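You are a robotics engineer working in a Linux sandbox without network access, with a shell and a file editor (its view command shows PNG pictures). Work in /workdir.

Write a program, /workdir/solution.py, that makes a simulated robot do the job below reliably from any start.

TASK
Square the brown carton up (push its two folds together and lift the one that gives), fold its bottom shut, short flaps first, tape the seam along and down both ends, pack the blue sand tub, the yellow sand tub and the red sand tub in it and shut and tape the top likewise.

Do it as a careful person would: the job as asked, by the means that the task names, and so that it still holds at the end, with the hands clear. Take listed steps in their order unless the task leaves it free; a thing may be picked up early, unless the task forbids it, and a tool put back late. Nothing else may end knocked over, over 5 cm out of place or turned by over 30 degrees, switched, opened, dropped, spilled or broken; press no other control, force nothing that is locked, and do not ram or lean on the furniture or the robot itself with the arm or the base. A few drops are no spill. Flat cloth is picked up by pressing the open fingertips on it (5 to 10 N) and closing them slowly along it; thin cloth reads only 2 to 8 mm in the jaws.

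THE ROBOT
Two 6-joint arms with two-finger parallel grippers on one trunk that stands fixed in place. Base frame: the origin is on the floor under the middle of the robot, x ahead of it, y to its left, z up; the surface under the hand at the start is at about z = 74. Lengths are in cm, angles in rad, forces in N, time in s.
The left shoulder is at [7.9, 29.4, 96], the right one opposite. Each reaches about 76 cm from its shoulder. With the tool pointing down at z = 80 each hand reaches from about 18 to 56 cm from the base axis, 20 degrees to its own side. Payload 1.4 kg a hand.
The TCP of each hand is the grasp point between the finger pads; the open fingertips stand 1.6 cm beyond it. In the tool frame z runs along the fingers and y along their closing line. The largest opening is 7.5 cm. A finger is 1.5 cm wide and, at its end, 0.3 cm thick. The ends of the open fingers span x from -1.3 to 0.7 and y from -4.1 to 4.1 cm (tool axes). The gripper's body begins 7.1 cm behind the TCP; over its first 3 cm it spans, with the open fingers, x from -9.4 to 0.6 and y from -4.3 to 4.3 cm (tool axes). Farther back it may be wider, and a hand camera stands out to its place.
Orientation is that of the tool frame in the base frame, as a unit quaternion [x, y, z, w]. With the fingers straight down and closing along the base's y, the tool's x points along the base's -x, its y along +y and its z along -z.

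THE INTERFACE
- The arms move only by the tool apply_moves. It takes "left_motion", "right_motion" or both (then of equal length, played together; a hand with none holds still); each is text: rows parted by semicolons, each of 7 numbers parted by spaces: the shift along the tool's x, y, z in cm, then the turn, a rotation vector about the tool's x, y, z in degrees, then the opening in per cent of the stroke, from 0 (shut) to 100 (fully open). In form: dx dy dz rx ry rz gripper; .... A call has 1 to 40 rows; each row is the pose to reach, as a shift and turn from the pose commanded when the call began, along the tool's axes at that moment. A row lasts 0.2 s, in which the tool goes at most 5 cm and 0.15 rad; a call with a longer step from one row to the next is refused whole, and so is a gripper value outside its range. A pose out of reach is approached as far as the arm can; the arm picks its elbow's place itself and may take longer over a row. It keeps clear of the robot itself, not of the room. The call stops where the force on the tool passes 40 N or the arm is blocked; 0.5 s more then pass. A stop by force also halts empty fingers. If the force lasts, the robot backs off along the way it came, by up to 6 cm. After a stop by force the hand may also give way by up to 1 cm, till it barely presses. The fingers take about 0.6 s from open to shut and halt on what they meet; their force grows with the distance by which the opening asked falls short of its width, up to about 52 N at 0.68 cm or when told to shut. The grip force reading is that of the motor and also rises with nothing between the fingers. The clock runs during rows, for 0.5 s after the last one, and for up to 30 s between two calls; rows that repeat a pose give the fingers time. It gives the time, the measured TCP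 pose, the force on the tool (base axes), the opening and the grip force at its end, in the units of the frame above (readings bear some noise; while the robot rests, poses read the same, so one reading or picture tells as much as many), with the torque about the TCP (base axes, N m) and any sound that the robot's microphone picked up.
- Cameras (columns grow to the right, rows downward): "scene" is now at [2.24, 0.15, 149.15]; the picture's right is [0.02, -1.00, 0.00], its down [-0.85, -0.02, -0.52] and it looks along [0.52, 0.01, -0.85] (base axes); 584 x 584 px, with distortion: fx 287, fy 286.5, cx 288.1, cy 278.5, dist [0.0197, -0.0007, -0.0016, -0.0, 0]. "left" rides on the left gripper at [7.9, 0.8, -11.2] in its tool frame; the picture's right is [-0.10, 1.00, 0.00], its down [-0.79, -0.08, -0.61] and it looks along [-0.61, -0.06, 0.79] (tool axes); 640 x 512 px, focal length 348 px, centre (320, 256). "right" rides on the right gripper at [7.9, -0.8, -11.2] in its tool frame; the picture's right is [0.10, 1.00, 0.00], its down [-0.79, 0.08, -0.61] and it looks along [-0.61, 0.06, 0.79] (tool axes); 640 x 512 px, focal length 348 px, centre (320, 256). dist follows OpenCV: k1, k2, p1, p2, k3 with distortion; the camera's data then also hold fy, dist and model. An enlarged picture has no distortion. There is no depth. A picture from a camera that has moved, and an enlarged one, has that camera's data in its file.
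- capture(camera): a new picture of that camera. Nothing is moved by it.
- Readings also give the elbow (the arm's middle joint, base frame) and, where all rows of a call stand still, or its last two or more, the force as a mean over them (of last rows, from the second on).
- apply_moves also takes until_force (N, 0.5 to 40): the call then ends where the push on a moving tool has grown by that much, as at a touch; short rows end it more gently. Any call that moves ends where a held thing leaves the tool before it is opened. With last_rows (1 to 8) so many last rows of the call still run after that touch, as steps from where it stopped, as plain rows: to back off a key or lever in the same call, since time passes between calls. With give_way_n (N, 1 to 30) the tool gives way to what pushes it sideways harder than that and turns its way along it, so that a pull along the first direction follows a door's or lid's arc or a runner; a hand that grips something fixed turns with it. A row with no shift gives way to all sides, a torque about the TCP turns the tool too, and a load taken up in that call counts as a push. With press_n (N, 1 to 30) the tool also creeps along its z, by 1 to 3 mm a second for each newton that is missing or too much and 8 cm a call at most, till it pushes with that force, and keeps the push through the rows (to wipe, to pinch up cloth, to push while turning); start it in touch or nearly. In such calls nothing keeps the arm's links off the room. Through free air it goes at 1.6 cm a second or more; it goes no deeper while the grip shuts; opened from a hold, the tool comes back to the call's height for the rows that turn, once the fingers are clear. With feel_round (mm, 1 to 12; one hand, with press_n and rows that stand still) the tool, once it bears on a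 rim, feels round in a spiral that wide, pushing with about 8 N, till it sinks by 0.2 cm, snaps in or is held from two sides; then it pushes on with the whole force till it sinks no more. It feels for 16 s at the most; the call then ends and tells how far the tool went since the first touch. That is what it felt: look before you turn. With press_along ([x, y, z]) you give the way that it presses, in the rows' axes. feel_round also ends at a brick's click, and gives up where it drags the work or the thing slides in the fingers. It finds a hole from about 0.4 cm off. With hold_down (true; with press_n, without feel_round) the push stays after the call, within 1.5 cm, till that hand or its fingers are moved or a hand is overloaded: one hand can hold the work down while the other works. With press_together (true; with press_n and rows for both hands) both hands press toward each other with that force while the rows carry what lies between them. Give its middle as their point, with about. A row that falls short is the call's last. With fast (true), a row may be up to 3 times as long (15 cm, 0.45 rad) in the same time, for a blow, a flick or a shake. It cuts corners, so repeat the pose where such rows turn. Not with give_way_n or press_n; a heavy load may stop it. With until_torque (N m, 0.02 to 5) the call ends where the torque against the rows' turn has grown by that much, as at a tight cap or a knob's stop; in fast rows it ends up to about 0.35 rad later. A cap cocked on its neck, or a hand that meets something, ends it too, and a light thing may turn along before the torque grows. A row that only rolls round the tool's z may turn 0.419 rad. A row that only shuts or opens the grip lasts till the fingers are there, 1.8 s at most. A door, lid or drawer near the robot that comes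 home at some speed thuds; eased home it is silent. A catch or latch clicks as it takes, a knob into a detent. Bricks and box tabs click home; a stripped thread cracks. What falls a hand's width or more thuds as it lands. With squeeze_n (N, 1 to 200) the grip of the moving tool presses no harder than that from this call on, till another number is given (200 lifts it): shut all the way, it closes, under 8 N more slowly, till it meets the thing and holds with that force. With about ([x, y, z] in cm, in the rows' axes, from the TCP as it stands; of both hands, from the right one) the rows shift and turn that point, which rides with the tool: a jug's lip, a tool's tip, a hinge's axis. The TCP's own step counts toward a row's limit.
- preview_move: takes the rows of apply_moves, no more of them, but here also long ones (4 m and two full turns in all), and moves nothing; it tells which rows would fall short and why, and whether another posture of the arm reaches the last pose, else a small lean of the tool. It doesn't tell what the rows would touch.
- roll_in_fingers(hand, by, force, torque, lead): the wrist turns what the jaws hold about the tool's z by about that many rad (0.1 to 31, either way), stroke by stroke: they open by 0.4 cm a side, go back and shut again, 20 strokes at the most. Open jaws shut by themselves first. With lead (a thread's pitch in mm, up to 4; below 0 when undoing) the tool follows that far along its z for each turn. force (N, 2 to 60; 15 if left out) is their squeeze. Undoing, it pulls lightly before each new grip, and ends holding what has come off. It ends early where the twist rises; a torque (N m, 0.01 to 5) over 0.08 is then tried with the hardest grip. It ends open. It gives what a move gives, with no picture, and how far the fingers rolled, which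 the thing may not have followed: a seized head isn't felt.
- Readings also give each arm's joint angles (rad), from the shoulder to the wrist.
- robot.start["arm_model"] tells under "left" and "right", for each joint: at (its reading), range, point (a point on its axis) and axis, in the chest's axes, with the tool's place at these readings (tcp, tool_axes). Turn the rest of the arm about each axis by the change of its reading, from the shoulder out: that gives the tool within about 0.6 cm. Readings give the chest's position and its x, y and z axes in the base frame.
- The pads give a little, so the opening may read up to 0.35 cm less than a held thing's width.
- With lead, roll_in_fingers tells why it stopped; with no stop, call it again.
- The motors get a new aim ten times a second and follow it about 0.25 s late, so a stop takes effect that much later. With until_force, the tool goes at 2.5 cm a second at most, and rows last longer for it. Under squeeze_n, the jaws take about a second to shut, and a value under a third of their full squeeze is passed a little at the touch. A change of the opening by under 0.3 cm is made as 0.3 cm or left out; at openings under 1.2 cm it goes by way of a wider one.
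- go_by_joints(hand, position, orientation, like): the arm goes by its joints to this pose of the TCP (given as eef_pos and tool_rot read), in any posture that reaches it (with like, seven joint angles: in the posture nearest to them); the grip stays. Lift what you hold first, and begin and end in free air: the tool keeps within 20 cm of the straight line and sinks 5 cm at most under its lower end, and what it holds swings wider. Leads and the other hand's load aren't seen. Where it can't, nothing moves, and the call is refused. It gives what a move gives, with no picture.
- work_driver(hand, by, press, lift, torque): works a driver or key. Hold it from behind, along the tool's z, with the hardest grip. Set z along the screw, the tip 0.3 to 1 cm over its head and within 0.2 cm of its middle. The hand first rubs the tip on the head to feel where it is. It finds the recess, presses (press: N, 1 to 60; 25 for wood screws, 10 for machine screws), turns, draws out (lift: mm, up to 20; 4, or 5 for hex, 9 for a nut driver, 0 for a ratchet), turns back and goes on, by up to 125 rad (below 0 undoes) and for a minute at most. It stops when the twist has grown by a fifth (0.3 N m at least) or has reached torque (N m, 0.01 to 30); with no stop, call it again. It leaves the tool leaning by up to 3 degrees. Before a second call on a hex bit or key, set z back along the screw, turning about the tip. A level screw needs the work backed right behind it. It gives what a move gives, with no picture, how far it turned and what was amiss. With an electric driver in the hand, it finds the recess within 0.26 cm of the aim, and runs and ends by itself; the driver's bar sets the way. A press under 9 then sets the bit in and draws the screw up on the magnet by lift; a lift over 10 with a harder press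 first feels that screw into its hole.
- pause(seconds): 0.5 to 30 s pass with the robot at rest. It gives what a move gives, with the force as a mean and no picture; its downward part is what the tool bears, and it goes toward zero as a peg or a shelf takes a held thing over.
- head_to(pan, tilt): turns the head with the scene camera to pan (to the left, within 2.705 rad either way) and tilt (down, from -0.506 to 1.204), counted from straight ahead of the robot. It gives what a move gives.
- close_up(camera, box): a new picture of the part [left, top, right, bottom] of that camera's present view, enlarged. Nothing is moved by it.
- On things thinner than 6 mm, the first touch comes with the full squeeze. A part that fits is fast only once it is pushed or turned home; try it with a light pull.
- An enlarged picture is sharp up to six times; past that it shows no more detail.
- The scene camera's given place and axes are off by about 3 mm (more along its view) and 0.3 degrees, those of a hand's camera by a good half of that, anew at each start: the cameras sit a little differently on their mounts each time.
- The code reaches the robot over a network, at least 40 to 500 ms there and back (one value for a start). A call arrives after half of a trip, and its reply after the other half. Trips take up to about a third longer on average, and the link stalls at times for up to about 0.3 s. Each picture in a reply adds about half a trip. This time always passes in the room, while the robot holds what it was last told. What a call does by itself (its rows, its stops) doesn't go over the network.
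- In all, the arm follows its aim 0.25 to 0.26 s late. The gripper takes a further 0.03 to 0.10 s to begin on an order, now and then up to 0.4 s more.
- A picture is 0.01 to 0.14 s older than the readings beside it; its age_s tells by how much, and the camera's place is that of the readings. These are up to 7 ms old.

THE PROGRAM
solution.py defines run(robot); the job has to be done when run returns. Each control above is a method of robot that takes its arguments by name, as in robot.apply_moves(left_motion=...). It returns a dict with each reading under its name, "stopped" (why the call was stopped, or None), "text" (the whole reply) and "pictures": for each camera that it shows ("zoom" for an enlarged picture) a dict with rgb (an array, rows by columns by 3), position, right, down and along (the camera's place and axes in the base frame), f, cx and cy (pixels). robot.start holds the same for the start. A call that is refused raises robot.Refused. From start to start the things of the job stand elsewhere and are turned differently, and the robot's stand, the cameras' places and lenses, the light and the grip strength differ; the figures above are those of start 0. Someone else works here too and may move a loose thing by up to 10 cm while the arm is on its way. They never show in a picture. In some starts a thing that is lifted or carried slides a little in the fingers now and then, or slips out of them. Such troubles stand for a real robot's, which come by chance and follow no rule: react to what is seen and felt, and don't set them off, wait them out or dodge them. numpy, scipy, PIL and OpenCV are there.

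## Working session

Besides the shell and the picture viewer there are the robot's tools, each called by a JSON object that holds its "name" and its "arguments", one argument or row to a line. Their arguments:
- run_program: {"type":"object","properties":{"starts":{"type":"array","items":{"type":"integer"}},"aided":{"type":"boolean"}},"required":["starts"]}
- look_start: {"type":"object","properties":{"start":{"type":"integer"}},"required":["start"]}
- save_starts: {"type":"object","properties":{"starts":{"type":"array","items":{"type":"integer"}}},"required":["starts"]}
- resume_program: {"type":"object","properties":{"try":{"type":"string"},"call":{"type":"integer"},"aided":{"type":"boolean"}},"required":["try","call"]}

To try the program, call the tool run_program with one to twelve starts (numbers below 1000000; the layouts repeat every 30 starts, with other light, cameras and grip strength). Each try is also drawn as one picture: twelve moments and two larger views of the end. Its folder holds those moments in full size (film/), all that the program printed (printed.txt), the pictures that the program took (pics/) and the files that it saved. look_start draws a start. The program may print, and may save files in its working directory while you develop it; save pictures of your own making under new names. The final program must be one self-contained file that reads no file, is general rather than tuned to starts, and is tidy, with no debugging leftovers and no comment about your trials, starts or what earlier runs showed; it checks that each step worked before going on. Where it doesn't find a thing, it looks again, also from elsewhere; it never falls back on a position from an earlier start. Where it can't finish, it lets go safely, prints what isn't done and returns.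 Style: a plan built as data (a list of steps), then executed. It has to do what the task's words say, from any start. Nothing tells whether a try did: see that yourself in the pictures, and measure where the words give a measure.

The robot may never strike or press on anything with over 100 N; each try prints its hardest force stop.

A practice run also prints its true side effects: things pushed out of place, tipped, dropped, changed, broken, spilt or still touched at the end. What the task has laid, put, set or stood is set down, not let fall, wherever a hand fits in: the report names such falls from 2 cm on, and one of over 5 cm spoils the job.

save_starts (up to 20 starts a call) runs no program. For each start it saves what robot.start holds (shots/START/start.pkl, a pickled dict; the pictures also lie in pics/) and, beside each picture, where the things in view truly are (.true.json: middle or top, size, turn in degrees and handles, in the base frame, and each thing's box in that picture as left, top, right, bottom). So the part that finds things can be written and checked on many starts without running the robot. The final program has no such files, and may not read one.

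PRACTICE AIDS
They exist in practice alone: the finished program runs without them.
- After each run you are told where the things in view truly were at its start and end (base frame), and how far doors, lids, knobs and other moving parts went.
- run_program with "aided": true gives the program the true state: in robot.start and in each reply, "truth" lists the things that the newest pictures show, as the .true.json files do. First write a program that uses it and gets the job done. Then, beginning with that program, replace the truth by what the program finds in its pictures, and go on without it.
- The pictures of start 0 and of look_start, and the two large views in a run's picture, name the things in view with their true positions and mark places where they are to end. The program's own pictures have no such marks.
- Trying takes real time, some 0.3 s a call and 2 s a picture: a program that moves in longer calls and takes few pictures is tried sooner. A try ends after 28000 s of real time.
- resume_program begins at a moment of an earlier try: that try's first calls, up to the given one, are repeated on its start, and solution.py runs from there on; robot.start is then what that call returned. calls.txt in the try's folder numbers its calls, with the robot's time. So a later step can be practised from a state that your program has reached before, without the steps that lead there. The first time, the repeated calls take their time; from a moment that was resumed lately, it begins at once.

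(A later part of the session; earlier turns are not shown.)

```bash
cd /workdir && cat src/e_tape.py src/f_plan.py
```

```text
# ---------------------------------------------------------------- the tape gun

Grasp = namedtuple('Grasp', 'place axes')
Grasp.__doc__ = "The TCP and the tool axes in the gun's own axes."


def handle_grasp(tilt, reverse=False):
    return Grasp(HANDLE, frame(vec(sin(tilt), 0, -cos(tilt)), -Y if reverse else Y))


# Only with the hand the other way round can the roller be brought to both ends of the carton.
TAPING = handle_grasp(15, reverse=True)
MOVING = [handle_grasp(tilt) for tilt in range(19, 60, 6)] + [handle_grasp(tilt, reverse=True) for tilt in (15, 25, 5)]


def at_handle(gun, grasp, above=0.0, back=0.0, grip=None):
    R = turn(Z, gun.yaw) @ grasp.axes
    return Way(gun.hub + turn(Z, gun.yaw) @ grasp.place + above * Z - back * R[:, 2], R, grip)


def hold_gun(job, grasp):
    job.grasp = grasp
    job.rig.right.take(GUN_WEIGHT, (GUN_MIDDLE - grasp.place) @ grasp.axes,
                       np.c_[(GUN_BALLS[:, :3] - grasp.place) @ grasp.axes, GUN_BALLS[:, 3]], partial(lay_gun, job, job.gun))


def take_gun(job, grasp):
    """Come over the gun's handle, centre the fingers on it by the hand's own camera, and lift it."""
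    rig, arm = job.rig, job.rig.right
    arm.point = TCP
    rig.travel(arm, at_handle(job.gun, grasp, 0, 7, 80))
    view = rig.look('right')
    beside = np.linspace(-4, 4, 41)
    top = job.gun.hub + np.array([[HANDLE + vec(f, l, 1.3) for l in beside] for f in (-2, -1, 0, 1, 2)]) @ turn(Z, job.gun.yaw).T
    red = view.sample(Colours(view, job.table).red.astype(np.float32), top).mean(0) > 0.5
    log('   HAND gun', red.sum() * 0.2, beside[red].mean() if red.any() else None)  #DEV
    if not 8 < red.sum() < 20 or abs(beside[red].mean()) > 1.8:
        raise Trouble('the tape gun has been moved')
    gun = job.gun._replace(hub=job.gun.hub + beside[red].mean() * toward(job.gun.yaw + 90))
    rig.move(right=[at_handle(gun, grasp, 0, 4), at_handle(gun, grasp)], step=2)
    rig.move(right=Way(grip=0), hold=2)
    if not 1.6 < arm.width < 2.9:
        raise Trouble("the right hand has missed the tape gun's handle")
    del rig.blocks['gun']
    hold_gun(job, grasp)
    rig.move(right=at_handle(gun, grasp, 4), step=1)


def lay_gun(job, gun):
    """The gun sags in the fingers, so its head lands first; it is let go only when the handle is down too."""
    rig, arm, grasp = job.rig, job.rig.right, job.grasp
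    arm.point = TCP
    rig.travel(arm, at_handle(gun, grasp, 5))
    rig.move(right=at_handle(gun, grasp, 0.5), step=1)
    arm.release()
    rig.follow(only=Z, right=[at_handle(gun, grasp)] * 2)
    rig.move(right=Way(arm.at() - 0.3 * Z, grip=80), hold=2)
    rig.move(right=at_handle(gun, grasp, 0, 7))
    job.gun = gun
    rig.blocks['gun'] = gun_block(gun)


def gun_lies_at(job, place):
    gun, place = see_gun(job), getattr(job, place)
    return norm(gun_block(gun).centre - gun_block(place).centre) < 2.8 and abs(gun.yaw - place.yaw) < 12


def move_gun(job, place):
    """Lay the gun elsewhere. The grasp leans as far as the reach demands; if none suits both places, it goes in two stages."""
    def ease(grasp):
        return arm.ease([at_handle(gun, grasp, *offset) for gun in (job.gun, goal) for offset in ((0, 0), (5, 0), (0, 7))])

    arm = job.rig.right
    for _ in range(2):
        if gun_lies_at(job, place):
            return
        arm.point = TCP
        for share in (1, 0.6, 0.4):
            goal = Gun(*(a + share * (b - a) for a, b in zip(job.gun, getattr(job, place))))
            grasp = max(MOVING, key=ease)
            if ease(grasp) > 0.1:
                break
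        log('   share', share, 'tilt %.0f' % math.degrees(math.asin(grasp.axes[0, 2])), ease(grasp))  #DEV
        take_gun(job, grasp)
        lay_gun(job, goal)
        park(job, 'right')


# ---------------------------------------------------------------- taping

TAIL = 5.0
FAR_TILT = -55
WALL_PUSH, TOP_PUSH = 3.8, 6.0


class Seam:
    """Places for the roller: so far along the seam from its right end, and so high over the shut flaps."""

    def __init__(self, job):
        self.rig, self.arm, self.grasp = job.rig, job.rig.right, job.grasp
        self.s, self.n = job.box.s, job.box.n
        self.corner = job.box.rim + BOARD * Z - END * self.s
        self.arm.point = (ROLLER - self.grasp.place) @ self.grasp.axes

    def way(self, along, up, tilt=0, ahead=0.0, down=0.0):
        head, left = sin(tilt) * self.s - cos(tilt) * Z, -sin(tilt) * Z - cos(tilt) * self.s
        R = np.column_stack([head, left, np.cross(head, left)]) @ self.grasp.axes
        return Way(self.corner + along * self.s + up * Z, R, 0, ahead * self.s - down * Z)

    def roller(self):
        offset = self.arm.at() - self.corner
        return offset @ self.s, offset[2]

    def go(self, *places, step=1.5):
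        DEV['quiet'] = 1  #DEV
        self.rig.move(right=[self.way(*place) for place in places], step=step)
        DEV['quiet'] = 0; log('t%.0f' % DEV['time'], f1(places[-1]), '-> s %.2f z %.2f n %.2f' % (*self.roller(), (self.arm.at() - self.corner) @ self.n), DEV.pop('heard', ''))  #DEV
        return self.roller()


def hold_flaps(job):
    """Press both long flaps shut with the left hand's two fingertips."""
    rig, box = job.rig, job.box
    spot = box.rim + 4.5 * box.s
    rig.left.point = TIP
    hovers = [Way(spot + 8 * Z, lean(box.yaw - 180, tilt), 100) for tilt in range(47, 66, 3)]
    rig.travel(rig.left, max(hovers, key=lambda way: rig.left.ease([way])))
    confirm_box(job)
    rig.move(left=Way(spot + 4.2 * Z), step=1.5)
    rig.move(left=[Way(spot + height * Z, None, grip, -push * Z) for height, grip, push in ((3.4, 80, 4), (2.3, 58, 9), (0.4, 40, 12))],
             step=1, lead=FIRM_LEAD)
    angles()  #DEV
    if (rig.left.at() - spot)[2] > 1.8:
        raise Trouble('the long flaps do not go shut')
    job.expect(flaps=(90, 90, 90, 90))
    see_box(job)


def see_roller(job):
    """The gun shifts in the fingers, so hold its head beyond the carton's end and measure how it sits."""
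    seam = Seam(job)
    job.rig.travel(seam.arm, seam.way(-5.5, -2))
    job.rig.wait(0.5)
    p, R = seam.arm.fk(seam.arm.q)
    view = job.rig.zoom(seam.arm.at() + 5 * Z, 13)
    colours = Colours(view, job.table)
    carton = silhouette(view, carton_shape(job.stance, job.carton)) > 0
    evidence = evidence_of(colours.orange, carton | ~(colours.orange | colours.table & (colours.light < 0.2)))

    def grasp(values):
        return Grasp(TAPING.place + vec(values[1], 0, values[2]), turn(Y, values[0]) @ TAPING.axes)

    def shape(values):
        place, axes = grasp(values)
        return head_shape(p - R @ axes.T @ place, R @ axes.T)

    values, misfit = fit_outline(view, evidence, shape, [vec(sag, 0, 0) for sag in range(-20, 21, 4)], (2, 0.4, 0.4),
                                 lambda v: 0.01 * (v[1] ** 2 + v[2] ** 2))
    log('   ROLLER', f1(values), 'misfit %.2f' % misfit); dev_overlay('roller', view, evidence, shape(values))  #DEV
    if misfit > 0.35 or abs(values[0]) > 18:
        raise Trouble('the tape gun has slipped in the fingers')
    hold_gun(job, grasp(values))


def start_strip(seam):
    """Stick the tape to the right end wall, and roll it up over the edge and onto the flaps. Returns where that wall is."""
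    seam.go((-4, -TAIL), (-3, -TAIL))
    seam.rig.heard()
    wall = seam.go((-ROLLER_RADIUS - 0.6, -TAIL, 0, 2.5))[0]
    wall = seam.go((wall, -TAIL, 0, WALL_PUSH))[0]
    seam.go((wall, -2, 0, WALL_PUSH), step=1)
    if 'rip' not in seam.rig.heard():
        raise Trouble('the tape does not stick to the end wall')
    for height in np.arange(-1.5, 3, 0.4):
        along, up = seam.go((wall, height, 0, WALL_PUSH))
        if along > wall + 0.8:
            break
    along, up = seam.go((max(along, wall + 2), height + 0.8, 0, 0, TOP_PUSH))
    seam.go((wall + 8.5, up, 0, 0.5, TOP_PUSH), step=1)
    return wall


def anchor(job):
    """Move the left hand out of the gun's way, and hold the carton down by its far side."""
    rig, arm, box = job.rig, job.rig.left, job.box
    rig.move(left=[Way(force=NO_PUSH), Way(arm.goal() + 3 * Z + 2 * box.s, None, 0)])
    spot = box.rim + 6.5 * box.s + 6.2 * box.n
    rig.travel(arm, Way(spot + 3.5 * Z, lean(box.yaw - 221, 68, -35), 0))
    rig.move(left=Way(spot), step=1.5)
    rig.move(left=Way(arm.at(), force=-12 * Z), lead=FIRM_LEAD)
    angles()  #DEV


def end_strip(job, seam, first_wall):
    """Roll the tape on over the left edge and down the left end wall, and tip the gun till its blade cuts."""
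    rig = job.rig
    begin, top = seam.roller()
    edge = first_wall + ROLLER_RADIUS + 2 * END
    for t in (1 / 3, 2 / 3, 1):
        top = seam.go((begin + t * (edge - 3 - begin), top, t * FAR_TILT, 0.3, TOP_PUSH), step=1)[1]
    rig.zoom(job.box.rim, 20); angles(); gun_truth(job, seam)  #DEV
    for ahead in np.arange(edge - 2.5, edge + 4, 0.5):
        along, up = seam.go((ahead, top, FAR_TILT, 0, 4.5))
        if up < top - 1.3:
            break
    wall = seam.go((along, top - 2.4, FAR_TILT, -2, 1.5))[0]
    wall = seam.go((wall, top - 2.4, FAR_TILT, -WALL_PUSH, 1))[0]
    low = top - ROLLER_RADIUS - TAIL + 0.3
    seam.go((wall, low, FAR_TILT, -WALL_PUSH), step=1)
    rig.zoom(job.box.rim, 20); angles(); gun_truth(job, seam)  #DEV
    rig.heard()
    for tilt in (-46, -41, -38, -35):
        seam.go((wall, low, tilt, -WALL_PUSH))
        if 'snap' in rig.heard():
            break
    seam.go((wall, low, tilt - 5), (wall + 1.5, low, tilt - 5))
    rig.move(left=[Way(force=NO_PUSH), Way(rig.left.goal() + 2 * Z), Way(rig.left.goal() + 3 * Z + 3 * seam.n)])
    park(job, 'left')
    seam.go((wall + 3, low + 1, tilt - 5), (wall + 3, top + 2, tilt - 5))


def tape(job):
    """Shut the long flaps and lay one strip from the right end wall along the seam to the left end wall."""
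    see_box(job)
    see_gun(job)
    take_gun(job, TAPING)
    hold_flaps(job)
    see_roller(job)
    seam = Seam(job)
    gun_truth(job, seam)  #DEV
    wall = start_strip(seam)
    anchor(job)
    end_strip(job, seam, wall)
    lay_gun(job, job.gun_rest)
    park(job)


def tape_cover(job):
    """The shares of the seam and of the top of the left end wall that are redder than the board beside them."""
    box = job.box
    view = job.rig.zoom(box.rim, 16)
    colour = log_colour(view)
    redness = colour[..., 0] - colour[..., 2]
    seam = [box.rim + BOARD * Z + along * box.s for along in np.linspace(-10.3, 10.3, 30)]
    tail = [box.rim + END * box.s - down * Z for down in np.linspace(0.6, 5.4, 25)]
    shares = []
    for line in (seam, tail):
        near, left, right, far = view.sample(redness, np.array([line + aside * box.n for aside in (-5.5, -0.5, 0.5, 5.5)]))
        excess = np.minimum(left, right) - (near + far) / 2
        log('   COVER', np.round(100 * np.percentile(excess, (0, 25, 50, 100))))  #DEV
        shares.append((excess > 0.08).mean())
    return shares


def is_taped(job):
    see_box(job)
    seam, tail = tape_cover(job)
    job.expect(flaps=(90, 90, 90, 90))
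    if seam < 0.5:
        see_box(job, scan=(NEAR, FAR))
    return seam > 0.9 and tail > 0.5


# ---------------------------------------------------------------- the plan

Step = namedtuple('Step', 'name action check details back', defaults=(None, (), 0))
Step.__doc__ = 'Action and check take the job and the details; a step that fails is tried again from so many steps back.'
ATTEMPTS = 4


def closing(end):
    return [
        Step('spread the long %s flaps' % end, spread, is_spread),
        Step('fold the short %s flaps' % end, fold_short_flaps, short_flaps_are_folded, back=1),
        Step('fold the near %s flap' % end, fold_long_flap, long_flap_is_folded, (NEAR,)),
        Step('fold the far %s flap' % end, fold_long_flap, long_flap_is_folded, (FAR,)),
        Step('lay the gun ready for the %s' % end, move_gun, gun_lies_at, ('gun_rest',)),
        Step('turn the carton for taping its %s' % end, swivel, is_turned, ('taping',)),
        Step('tape the %s' % end, tape, is_taped, back=2),
    ]


PLAN = [
    Step('find the things', survey),
    *[Step('calibrate the %s arm' % hand, calibrate, None, (hand,)) for hand in HANDS],
    Step('slide the flat carton into reach', slide_flat, flat_is_in_place),
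    Step('square the carton', square, is_square, back=1),
    Step('stand the carton bottom up', stand, is_standing, (BOTTOM_UP,)),
    *closing('bottom'),
    Step('turn the carton back', swivel, is_turned, ('bench',)),
    Step('lay the carton down', lay_down, is_laid_down, back=1),
    Step('stand the carton upright', stand, is_standing, (UPRIGHT,)),
    closing('top')[0],
    *[Step('pack the %s tub' % colour, pack, is_packed, (colour,)) for colour in COLOURS],
    *closing('top')[1:],
    Step('put the gun back', move_gun, gun_lies_at, ('gun_home',)),
]


def back_off(job, arm):
    """Stop pushing, let go of any flap and draw the hand out of the work."""
    def go(*ways):
        job.rig.move(**{arm.name: list(ways)}, step=1.3)

    def clearance():
        return min(block.gap(arm.balls(arm.q)).min() for block in job.rig.blocks.values())

    if arm.width < 1.2:
        arm.release()
    away = Z if arm.put_back else unit(0.8 * Z - arm.aim[1][:, 2])
    if 0.05 < arm.width < 0.7:
        away = -arm.aim[1][:, 2]
        go(Way(arm.at(), None, 40, NO_PUSH), Way(), Way(), Way())
    elif arm.last_push.any():
        go(Way(arm.at(), force=NO_PUSH), Way(arm.at() - 0.35 * arm.last_push))
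    elif not arm.put_back and arm.grip < 1 < arm.width:
        go(Way(grip=100), Way(), Way(), Way())
    for _ in range(8):
        if clearance() > (0.5 if arm.put_back else 2):
            break
        go(Way(arm.goal() + 2.5 * away))


def recover(job):
    """Draw both hands back, set down what they hold and park them, as far as each of these can be done."""
    if job.box:
        job.expect(flaps=(*np.minimum(job.flaps[:LEFT], 50), *job.flaps[LEFT:]))
    arms = job.rig.arms.values()
    moves = [partial(back_off, job, arm) for arm in arms]
    moves += [move for arm in arms for move in (lambda arm=arm: arm.put_back and arm.put_back(), partial(park, job, arm.name))]
    for move in moves:
        try:
            move()
        except Trouble as trouble:
            print('While recovering:', trouble)
            log('   RECOVER', trouble)  #DEV


def attempt(job, step):
    """Do a step and check it. A step that was cut short may have had its effect all the same."""
    done = True
    try:
        step.action(job, *step.details)
    except Trouble as trouble:
        print('Trouble with "%s": %s.' % (step.name, trouble))
        dev_trouble(trouble)  #DEV
        recover(job)
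        done = False
    try:
        return step.check(job, *step.details) if step.check else done
    except Trouble as trouble:
        print('Cannot check "%s": %s.' % (step.name, trouble))
        dev_trouble(trouble)  #DEV
        return False


def run(robot):
    job = Job(robot)
    failures = [0] * len(PLAN)
    k = 0
    k = resume(job)  #DEV
    while k < len(PLAN):
        log('==', k, PLAN[k].name)  #DEV
        if attempt(job, PLAN[k]):
            if mark(job, k): return  #DEV
            k += 1
            continue
        failures[k] += 1
        log('FAILED', k, PLAN[k].name)  #DEV
        if DEV_ONCE and sum(failures) >= DEV_ONCE: return  #DEV
        if failures[k] == ATTEMPTS:
            recover(job)
            print('Not done: %s.' % '; '.join(step.name for step in PLAN[k:]))
            return
        k -= PLAN[k].back
    print('The carton is packed and taped.')
```

```bash
cd /workdir && cat src/e_pack.py; cat src/dev.py src/z_dev.py; cat dev/mk.sh dev/cat.sh dev/lg.sh
```

```text
# ---------------------------------------------------------------- packing

PAD = vec(-0.5, 0, 0.4)
BELOW_LID = 1.0
UNFIT, EASY = -1.3, 0.5

# The hand is nearly as long as the carton's opening, so it leans for the two outer places.
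Slot = namedtuple('Slot', 'along across azimuth tilt')
SLOTS = dict(blue=Slot(0.1, 0.4, 0, 0), yellow=Slot(6.7, -1, 0, 38), red=Slot(-6.7, -1.2, -165, 38))


def at_tub(lid, R, above=0.0, grip=None):
    return Way(lid + (above - BELOW_LID) * Z, R, grip)


def in_the_way(job, colour):
    return {name: block for name, block in job.rig.blocks.items() if name not in (colour, 'tray', 'table')}


def tub_grasp(job, arm, colour, lid, tilt):
    """The merit of the best tool axes with this tilt for a tub whose lid is at this place, and those axes.

    Below 0 the fingers brush another tub or the arm is near a limit; UNFIT cannot be done at all.
    """
    blocks = in_the_way(job, colour)
    bearing = heading(lid - arm.points[0])

    def merit(R):
        q, margin = arm.solve(at_tub(lid, R).p - R @ PAD, R)
        if margin < 0.05:
            return UNFIT
        margin = min(margin, arm.ik(at_tub(lid, R, 6).p - R @ PAD, R, q)[1])
        balls = arm.balls(q, 100)
        gaps = [(block.gap(balls).min(), name in COLOURS) for name, block in blocks.items()]
        return max(UNFIT, min(3, (margin - 0.15) * 8, *(gap - 0.3 if soft or gap > 0.3 else UNFIT for gap, soft in gaps)))

    options = [lean(bearing + off, tilt) for off in sorted(range(-90, 91, 15), key=abs)]
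    return max(((merit(R), R) for R in options), key=lambda option: option[0])


def take_tub(job, arm, colour, lid, R):
    """Come over a tub, centre the fingers on it by the hand's own camera, and lift it."""
    rig = job.rig
    arm.point = PAD
    rig.travel(arm, at_tub(lid, R, 6, 100))
    view = rig.look(arm.name)
    seen = find_lid(view, getattr(Colours(view, job.table), colour), lid[2], *(lid[:2, None] + (-7, 7)))
    log('   HAND', colour, None if seen is None else f1(seen - lid))  #DEV
    if seen is None or norm(seen - lid) > 2:
        raise Trouble('the %s tub has been moved' % colour)
    rig.move(**{arm.name: [at_tub(seen, R, 3.5), at_tub(seen, R)]}, step=1.5)
    rig.move(**{arm.name: Way(grip=0)}, hold=2)
    if not 4 < arm.width < 5.8:
        raise Trouble('the %s hand has missed the %s tub' % (arm.name, colour))
    del rig.blocks[colour]
    arm.take(1.0, PAD, np.array([[*(PAD - (TUB_HEIGHT / 2 - BELOW_LID) * R[2]), 3.1]]), partial(set_tub_down, job, arm, colour, seen, R))
    rig.move(**{arm.name: at_tub(seen, R, 6)}, step=1.5)


def set_tub_down(job, arm, colour, lid, R):
    rig = job.rig
    rig.travel(arm, at_tub(lid, R, 5))
    rig.move(**{arm.name: at_tub(lid, R, -0.3)}, step=1)
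    arm.release()
    rig.move(**{arm.name: Way(grip=100)}, hold=2)
    rig.move(**{arm.name: at_tub(lid, R, 6)})
    rig.blocks[colour] = tub_block(lid)


def passing_places(job, colour, tilt):
    """Free places for a tub that the right hand may reach with this tilt: the best few on either side of the carton."""
    places = []
    for x, y in product(np.arange(job.edge + 3.5, 52, 2), range(-46, 11, 2)):
        ball = np.array([[x, y, TABLE, TUB_RADIUS]])
        inside = on_tray(job, ball[0, :3], 4.5)
        room = min(block.gap(ball).min() for block in in_the_way(job, colour).values())
        far = norm((ball[0, :3] - job.rig.right.points[0])[:2])
        if (inside or job.rig.blocks['tray'].gap(ball)[0] > 1.2) and room > 2 and far < 49 + 0.35 * tilt:
            places.append((0.2 * math.hypot(x - 38, y) - 0.5 * min(room, 7), vec(x, y, TABLE + TUB_HEIGHT + TRAY_FLOOR * inside)))
    places = [place for _, place in sorted(places, key=lambda p: p[0])]
    return [p for p in places if p[1] > job.box.centre[1]][:10] + [p for p in places if p[1] < job.box.centre[1]][:10]


def best_pass(job, colour, takes, onward_tilt):
    """The merit of the best way to put a tub where the right hand can take it with this tilt, and that way."""
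    best, choice = UNFIT, None
    enough = min(1.5, max(merit for _, _, merit, _ in takes))
    for place in passing_places(job, colour, onward_tilt):
        if best >= enough:
            break
        onward = tub_grasp(job, job.rig.right, colour, place, onward_tilt)[0]
        for arm, tilt, merit, take in takes:
            if min(onward, merit) > best:
                other, put = tub_grasp(job, arm, colour, place, tilt)
                if other > best:
                    best, choice = min(onward, merit, other), (arm, take, place, put)
    return best, choice


def fetch_tub(job, colour):
    """Get a tub into the right hand, with the tilt for its slot. Where that is not easy, it is first put elsewhere."""
    right, tilt = job.rig.right, SLOTS[colour].tilt
    for passes in range(3):
        lid = see_tub(job, colour)
        direct, R = tub_grasp(job, right, colour, lid, tilt)
        log('   direct', colour, direct)  #DEV
        merit = UNFIT
        if direct < EASY - passes:
            takes = [(arm, t, *tub_grasp(job, arm, colour, lid, t)) for arm in job.rig.arms.values() for t in (20, 35, 5, 50)]
            merit, choice = best_pass(job, colour, takes, tilt)
            if max(merit, direct) == UNFIT:
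                merit, choice = best_pass(job, colour, takes, 35)
        if max(merit, direct) == UNFIT:
            break
        if direct >= merit:
            return take_tub(job, right, colour, lid, R)
        arm, take, place, put = choice
        log('   pass', colour, arm.name, f1(lid), f1(place), merit)  #DEV
        take_tub(job, arm, colour, lid, take)
        set_tub_down(job, arm, colour, place, put)
        park(job, arm.name)
    raise Trouble('the right hand cannot take the %s tub' % colour)


def pack(job, colour):
    """Set a tub down in the carton."""
    rig, arm, slot = job.rig, job.rig.right, SLOTS[colour]
    box = see_box(job)
    for other in COLOURS[COLOURS.index(colour) + 1:]:
        see_tub(job, other)
    fetch_tub(job, colour)

    def inside(height, shift=0.0, forward=0):
        place = level(box.centre + (slot.along + shift) * box.s + slot.across * box.n, TABLE + 2 * BOARD + TUB_HEIGHT)
        return at_tub(place, turn(box.s, -forward) @ lean(box.yaw + slot.azimuth, slot.tilt), height)

    aside = 0 if slot.tilt else 1
    way = [inside(20, -2.3 * aside - 0.4 * slot.along, 15), inside(14, -2.3 * aside, 8), inside(6.3, -2.3 * aside),
           inside(5.3, 0.4 * aside), inside(2.5, 0.4 * aside)]
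    rig.travel(arm, way[0])
    confirm_box(job)
    rig.move(right=way[1:], step=1.5)
    rig.move(right=inside(-0.3), step=0.8)
    carton_fit()  #DEV
    arm.release()
    rig.move(right=Way(grip=88), hold=2)
    rig.move(right=way[::-1], step=2)
    park(job, 'right')
    log('   TUB', TRUTH.get(colour + ' sand tub', {}).get('centre'), TRUTH.get(colour + ' sand tub', {}).get('tilt'))  #DEV


def is_packed(job, colour):
    """A tub is in the carton if it is seen there, or if it is hidden by the near wall and nowhere else."""
    box = see_box(job)
    view, colours, _ = glance(job, box.rim, 16)
    opening = silhouette(view, [cuboid(box.rim + FLAP * Z, (HALF_LENGTH, HALF_WIDTH, 0), turn(Z, box.yaw).T)]) > 0
    area = (getattr(colours, colour) & opening).sum() / view.scale(box.rim) ** 2
    log('   PACKED', colour, '%.1f' % area)  #DEV
    if area > 1.5:
        return True
    try:
        offset = see_tub(job, colour) - box.centre
    except Trouble:
        return True
    if abs(offset @ box.s) < END and abs(offset @ box.n) < SIDE:
        del job.rig.blocks[colour]
    return colour not in job.rig.blocks


# ---------------------------------------------------------------- DEV
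import pickle, os, sys, traceback
LOG = open('log.txt', 'a', buffering=1) if __name__ != 'lib' else sys.stdout
TRUTH = {}
DEV = dict(quiet=0, time=0, margin=9)


def log(*a):
    print(*a, file=LOG)


def dev_start(start):
    if 'arm_model' not in start:
        start = dict(start, arm_model=ARM0)
        start.setdefault('chest position', [0, 0, 96])
    if not all(h in start.get('pictures', {}) for h in HANDS):
        d = dict(rgb=0, position=[0, 0, 0], right=X, down=Y, along=Z, f=1, cx=0, cy=0)
        start = dict(start, pictures=dict(left=d, right=d))
    return start


def dev_read(rig, r):
    DEV['time'] = r.get('time', DEV['time']); DEV['rig'] = rig
    for x in r.get('truth') or []:
        TRUTH[x['name']] = x
    DEV['heard'] = ''.join(l[7:] for l in r.get('text', '').split('\n') if l.startswith('heard:'))
    if r.get('truth'): DEV['fresh'] = {x['name']: x for x in r['truth']}


def dev_row(arm, q, margin):
    if margin < DEV['margin']:
        DEV['margin'] = margin; DEV['margin_q'] = (arm.name[0], np.round(q, 2).tolist(), f1(arm.fk(q)[0]))


def dev_closest(arm, p, fit):
    a = math.degrees(norm(fit.fun[3:]) / 5)
    if a > DEV.get('bent', (0,))[0]: DEV['bent'] = (round(a, 1), arm.name[0], f1(p), np.round(fit.x, 2).tolist())


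def f1(v):
    return '(' + ' '.join('%.1f' % x for x in v) + ')'


def dev_moved(rig, part, r):
    extra = [l for l in r['text'].split('\n') if l and not l.startswith(('time', 'stops so far', 'stopped in', 'left_', 'right_', 'chest', 'head', 'left joints', 'right joints', 'truth'))]
    if not DEV['quiet'] or r['stopped'] or any(not e.startswith('heard') for e in extra):
        log('t%.0f' % r['time'], *['%s %s e%s%s w%.1f' % (a.name[0], f1(a.goal()), f1(a.at() - a.goal()), ' F' + f1(a.force) + 'lag' + f1(a.command[0] - a.chain(a.q)[0]) if a.force.any() else '', a.width) for a in part], r['stopped'] or '', *extra)


def dev_follow(rig, ways, row, extras):
    if not DEV.get('dry'):
        log('   F', *['%s miss %s extra %s' % (h[0], f1(w.p - rig.arms[h].at()), f1(extras[h])) for h, w in zip(ways, row)])


def angles():
    if not TRUTH: return
    ab = lambda n: ''.join(w[0].upper() if w == 'back' else w[0] for w in n.split()[2:])
    c = TRUTH.get('brown carton', {})
    log('   ANG', ' '.join('%s=%.0f' % (ab(n), t['now']) for n, t in sorted(TRUTH.items()) if 'now' in t), c.get('centre'), c.get('yaw'), c.get('tilt'))


def dev_trouble(e):
    log('TROUBLE', e, [(f.name, f.lineno) for f in traceback.extract_tb(e.__traceback__)][1:])
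    log('   BENT', *DEV.pop('bent', ()))
    if DEV.get('dry'): raise RuntimeError(e)
    DEV['quiet'] = 0
    try: DEV['rig'].zoom(vec(48, -22, 84), 32); angles()
    except Exception: pass


def mark(job, name):
    rig = job.rig
    log('MARK', name, DEV['time'])
    if DEV.get('bent', (0,))[0] > 1: log('   BENT', *DEV['bent'])
    DEV['bent'] = (0,)
    st = dict(job={k: v for k, v in job.__dict__.items() if k != 'rig'}, blocks=rig.blocks,
              arms={h: {k: getattr(a, k) for k in 'camera dq dp point command aim grip force q adrift'.split()} for h, a in rig.arms.items()})
    def plain(x):
        if isinstance(x, dict): return {k: plain(v) for k, v in x.items()}
        if isinstance(x, View): return None
        if isinstance(x, tuple) and hasattr(x, '_fields'): return ('NT', type(x).__name__, [plain(v) for v in x])
        if isinstance(x, list): return [plain(v) for v in x]
        return x
    with open('state_%s.pkl' % name, 'wb') as f:
        pickle.dump((DEV['time'], pickle.dumps(plain(st))), f)
    return name == STOP


def resume(job):
    if 'RESUME' not in globals():
        return 0
    def rich(x):
        if isinstance(x, dict): return {k: rich(v) for k, v in x.items()}
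        if isinstance(x, tuple) and len(x) == 3 and isinstance(x[0], str) and x[0] == 'NT': return globals()[x[1]](*[rich(v) for v in x[2]])
        if isinstance(x, list): return [rich(v) for v in x]
        return x
    st = rich(pickle.loads(RESUME))
    job.__dict__.update(st['job']); job.rig.blocks = st['blocks']
    for h, d in st['arms'].items():
        job.rig.arms[h].__dict__.update(d)
    job.rig.face(*HEAD_POSES[0])
    return int(RESUME_AT) + 1


ARM0 = {'left': {'at': [0.32498, 0.30177, 0.0, 1.58598, 1.25926, 1.56957, 0.32655], 'range': [[-2.58309, 3.01942], [-1.53589, 2.05949], [0.0, 0.0], [0.03491, 3.05433], [-1.53589, 1.53589], [0.03491, 3.10669], [-2.05949, 2.05949]], 'point': [[6.0, 30.0, -4.09], [7.89, 29.36, 0.0], [7.89, 29.36, 0.0], [15.33, 26.85, 25.21], [39.16, 18.82, 23.27], [42.87, 17.58, 15.85], [39.11, 18.84, 12.34]], 'axis': [[0.0, 0.0, -1.0], [0.3194, 0.9476, 0.0], [0.0, 0.0, 0.0], [0.3194, 0.9476, 0.0], [0.3194, 0.9476, 0.0], [0.9476, -0.3193, -0.0055], [0.0055, -0.0006, 1.0]], 'slides': [False, False, False, False, False, False, False], 'tcp': [34.63, 18.84, -0.74], 'tool_axes': [[-1.0, -0.0014, 0.0055], [-0.0014, 1.0, 0.0006], [-0.0055, 0.0006, -1.0]]}, 'right': {'at': [0.59376, 0.36722, 0.0, 1.49767, 1.27531, 1.56678, 0.59446], 'range': [[-2.58309, 3.01942], [-1.53589, 2.05949], [0.0, 0.0], [0.03491, 3.05433], [-1.53589, 1.53589], [0.03491, 3.10669], [-2.05949, 2.05949]], 'point': [[6.0, -30.0, -4.09], [7.66, -28.88, 0.0], [7.66, -28.88, 0.0], [15.51, -23.58, 24.64], [36.39, -9.48, 23.28], [39.67, -7.27, 15.89], [36.39, -9.47, 12.35]], 'axis': [[0.0, 0.0, 1.0], [-0.5595, 0.8288, 0.0], [0.0, 0.0, 0.0], [-0.5595, 0.8288, 0.0], [-0.5595, 0.8288, 0.0], [-0.8288, -0.5595, -0.0015], [-0.001, 0.0042, -1.0]], 'slides': [False, False, False, False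, False, False, False], 'tcp': [31.98, -9.41, -0.74], 'tool_axes': [[-1.0, 0.0007, 0.001], [0.0007, 1.0, 0.0042], [-0.001, 0.0042, -1.0]]}}


STOP, DEV_ONCE = None, 0
#!/bin/bash
# usage: [R=018:mark] [N=lines] dev/mk.sh extra files...   (dev build + dry run)
cd /workdir; cat src/a_base.py src/dev.py src/b_things.py src/c_*.py src/d_carton.py src/e_*.py src/f_plan.py src/t_truth.py src/z_dev.py "$@" > solution.py 2>/dev/null
if [ -n "$R" ]; then python3 - "$R" <<'P'
import sys,glob,pickle
t,m=sys.argv[1].split(':')
d=sorted(glob.glob('runs/%s*'%t))[0]
tm,st=pickle.load(open('%s/state_%s.pkl'%(d,m),'rb'))
calls=[l.split() for l in open(d+'/calls.txt') if l.split() and l.split()[0].isdigit()]
c=[int(l[0]) for l in calls if float(l[1])<=tm+0.051][-1]
open('solution.py','a').write('\nRESUME = %r\nRESUME_AT = %r\n'%(st,m))
print('resume try',d[5:],'call',c)
P
fi
python3 -m py_compile solution.py
./py dev/dry.py 2>&1 | cut -c1-400 | tail -${N:-2}
#!/bin/bash
cd /workdir; cat src/a_base.py src/dev.py src/b_things.py src/c_*.py src/d_carton.py src/e_*.py src/f_plan.py src/t_truth.py src/z_dev.py "$@" > solution.py 2>/dev/null; python3 -m py_compile solution.py
#!/bin/bash
# compact log of a run: dev/lg.sh 069[_start5] [from-step] [to-step]
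cd /workdir; f=$(ls -d runs/$1*|head -1)/log.txt
awk -v a=${2:-0} -v b=${3:-99} '/^==/{n=$2} n>=a&&n<=b' $f | grep -v '^   F \|^MARK\|(22.0 42.0 97.0)\|(20.0 -50.0 97.0)' | sed 's/\([ =]\)-0\.0\b/\10/g; s/\([ (]\)-\?0\.0\([ )]\)/\10\2/g' | awk '/^   BOX/{b=$0; if(last=="B"){skip=1;next}} /^   ANG/{if(skip){skip=0;next}} /^==/{print;last="B";next} {last="";print}' | cut -c1-${W:-220}
```

```bash
cd /workdir && ls runs | tail -12; W=230 dev/lg.sh 080_start14 12 12 | head -50; grep SPOTS runs/0{77,78,80}*/log.txt
```

```text
077_start6
078_start17
078_start2
078_start23
078_start5
079_start17
080_start14
080_start17
080_start25
080_start27
080_start5
080_start8
== 12 tape the bottom
   GUN 53.6 -49.5 yaw 48.0 misfit 0.06
   SEEN red tape gun (51.8 -53.0) err (0.3 -0.3) 1.0
t551 r (47.3 -60.4 83.4) e(-0.2 -0.2 0) w6.0 
   HAND gun 2.0 0.1400000000000002
t552 r (48.4 -59.0 76.6) e(-0.1 -0.1 0.3) w6.0 
t554 r (48.4 -59.0 76.6) e(-0.1 -0.1 0) w2.2 
t556 r (48.4 -59.0 80.6) e(0.1 0.2 0) w2.2 
t563 l (44.8 -22.1 99.7) e(-0.1 0 0) w7.5 
   CONFIRM (0 0 -0.1 -0.1) misfit 0.07 gain 0.00
t565 l (44.8 -22.1 95.9) e(0.2 -0.2 0.7) w7.5 
t568 l (44.8 -22.1 92.1) e(1.0 -1.6 3.4) F(0 0.0 -12.0)lag(-4.1 5.7 -11.9) w3.0 stopped in row 11 (left hand): the arm was blocked (hand on something outside); the commanded pose is now the measured one
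TROUBLE a move was stopped: stopped in row 11 (left hand): the arm was blocked (hand on something outside); the commanded pose is now the measured one [('tape', 2046), ('hold_flaps', 1949), ('move', 347), ('play', 424)]
   BENT 0
   ANG Bbf=70 Btf=2 Bw=92 fbf=64 ftf=0 lbf=89 ltf=0 lw=88 rbf=90 rtf=-0 rw=88 [42.2, -30.1, 86.6] -46.0 90
t570 l (45.8 -23.6 99.7) e(-0.7 0.9 -2.8) w3.0 
t571 l (44.8 -22.6 101.8) e(-0.4 0.8 -3.4) w3.0 
t572 l (43.9 -21.6 103.9) e(-0.3 0.5 -3.3) w3.0 
   RENEW left (0.1 0 0.1) 
t581 r (48.5 -59.1 81.6) e(-0.8 -0.5 -1.9) w2.2 
t582 r (48.5 -59.1 77.1) e(-0.1 -0.5 -0.3) w2.2 
t585 r (48.3 -59.6 76.2) e(-1.0 0.1 -0.3) w6.0 
t586 r (47.3 -60.4 83.4) e(-0.9 -0.3 -2.3) w6.0 
   BOX bottom up (48.0 -24.9 133.4 87.3 44.0 48.0 88.0 88.0) misfit 0.05 err (0.1 -0.2 0) yaw 0.3 skew 87
   ANG Bbf=49 Btf=2 Bw=92 fbf=49 ftf=0 lbf=89 ltf=0 lw=87 rbf=90 rtf=-0 rw=87 [42.0, -29.7, 86.6] -47.0 90
   COVER [-84. -16.  -7.   1.]
   COVER [-3. -1. -0.  6.]
   BOX bottom up (48.0 -24.9 133.3 87.2 48.0 48.0 90.0 90.0) misfit 0.05 err (0.2 -0.2 0) yaw 0.2 skew 87
   ANG Bbf=49 Btf=2 Bw=92 fbf=49 ftf=0 lbf=89 ltf=0 lw=87 rbf=90 rtf=-0 rw=87 [42.0, -29.7, 86.6] -47.0 90
FAILED 12 tape the bottom
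== 12 tape the bottom
   GUN 53.7 -49.8 yaw 49.0 misfit 0.06
   SEEN red tape gun (51.9 -53.3) err (0.3 -0.3) 1.0
t605 r (47.5 -60.8 83.4) e(-1.1 -0.6 -2.0) w6.0 
   HAND gun 2.0 0.1400000000000002
t607 r (48.6 -59.4 76.6) e(-1.4 -1.2 -0.7) w6.0 
t608 r (48.6 -59.4 76.6) e(-1.0 -1.5 -0.7) w2.2 
t610 r (48.6 -59.4 80.6) e(-1.0 -0.4 -2.3) w2.2 
t618 l (44.9 -21.6 99.7) e(-0.1 0 0.2) w7.5 
   CONFIRM (0 0.0 -0.1 -0.3) misfit 0.08 gain 0.00
t619 l (44.9 -21.6 95.9) e(0.2 -0.2 0.4) w7.5 
t623 l (44.9 -21.6 92.1) e(0.9 -1.5 3.3) F(0 0.0 -12.0)lag(-4.0 5.6 -11.8) w3.0 stopped in row 11 (left hand): the arm was blocked (hand on something outside); the commanded pose is now the measured one
TROUBLE a move was stopped: stopped in row 11 (left hand): the arm was blocked (hand on something outside); the commanded pose is now the measured one [('tape', 2046), ('hold_flaps', 1949), ('move', 347), ('play', 424)]
   BENT 0
   ANG Bbf=70 Btf=1 Bw=93 fbf=66 ftf=1 lbf=89 ltf=0 lw=87 rbf=90 rtf=-0 rw=87 [41.9, -29.7, 86.6] -47.0 90
t624 l (45.8 -23.0 99.6) e(-0.6 0.8 -2.5) w3.0 
t625 l (44.8 -22.0 101.7) e(-0.5 0.7 -3.4) w3.0 
t626 l (43.9 -21.0 103.8) e(-0.3 0.5 -3.3) w3.0 
t627 r (48.6 -59.4 83.1) e(-1.3 -0.5 -4.1) w2.2 
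   RENEW left (0.1 0 0.0) 
runs/077_start2/log.txt:SPOTS 39.7 -85.5 (56.7 -16.9 74.0) (50.2 -20.5 74.0) (50.7 -20.5 74.0)
runs/077_start23/log.txt:SPOTS 29.2 -96.0 (52.0 -22.5 74.0) (46.0 -23.0 74.0) (48.0 -24.0 74.0)
runs/077_start5/log.txt:SPOTS 30.2 -75.5 (52.0 -5.1 74.0) (46.0 -11.3 74.0) (48.0 -11.3 74.0)
runs/077_start6/log.txt:SPOTS 36.2 -74.0 (53.2 -19.0 74.0) (46.7 -20.5 74.0) (48.0 -20.5 74.0)
runs/078_start17/log.txt:SPOTS 40.2 -91.5 (57.2 -20.7 74.0) (50.7 -20.8 74.0) (51.2 -23.2 74.0)
runs/078_start2/log.txt:SPOTS 39.7 -85.5 (56.7 -16.9 74.0) (50.2 -20.5 74.0) (50.7 -20.5 74.0)
runs/078_start23/log.txt:SPOTS 29.2 -96.0 (52.0 -22.5 74.0) (46.0 -23.2 74.0) (48.0 -24.0 74.0)
runs/078_start5/log.txt:SPOTS 30.2 -75.5 (52.0 -5.1 74.0) (48.3 -11.3 74.0) (48.0 -11.3 74.0)
runs/080_start14/log.txt:SPOTS 35.2 -96.5 (52.2 -23.2 74.0) (46.0 -24.2 74.0) (48.0 -25.5 74.0)
runs/080_start17/log.txt:SPOTS 40.2 -91.0 (57.2 -20.7 74.0) (50.7 -20.8 74.0) (51.2 -23.0 74.0)
runs/080_start25/log.txt:SPOTS 31.2 -76.0 (52.0 -7.6 74.0) (47.3 -15.1 74.0) (48.0 -15.1 74.0)
runs/080_start27/log.txt:SPOTS 35.2 -76.0 (52.2 -7.4 74.0) (47.4 -14.9 74.0) (48.0 -14.9 74.0)
runs/080_start5/log.txt:SPOTS 30.2 -75.5 (52.0 -5.1 74.0) (48.3 -11.3 74.0) (48.0 -11.3 74.0)
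runs/080_start8/log.txt:SPOTS 40.2 -81.5 (57.2 -14.0 74.0) (50.7 -20.5 74.0) (51.2 -20.5 74.0)
```

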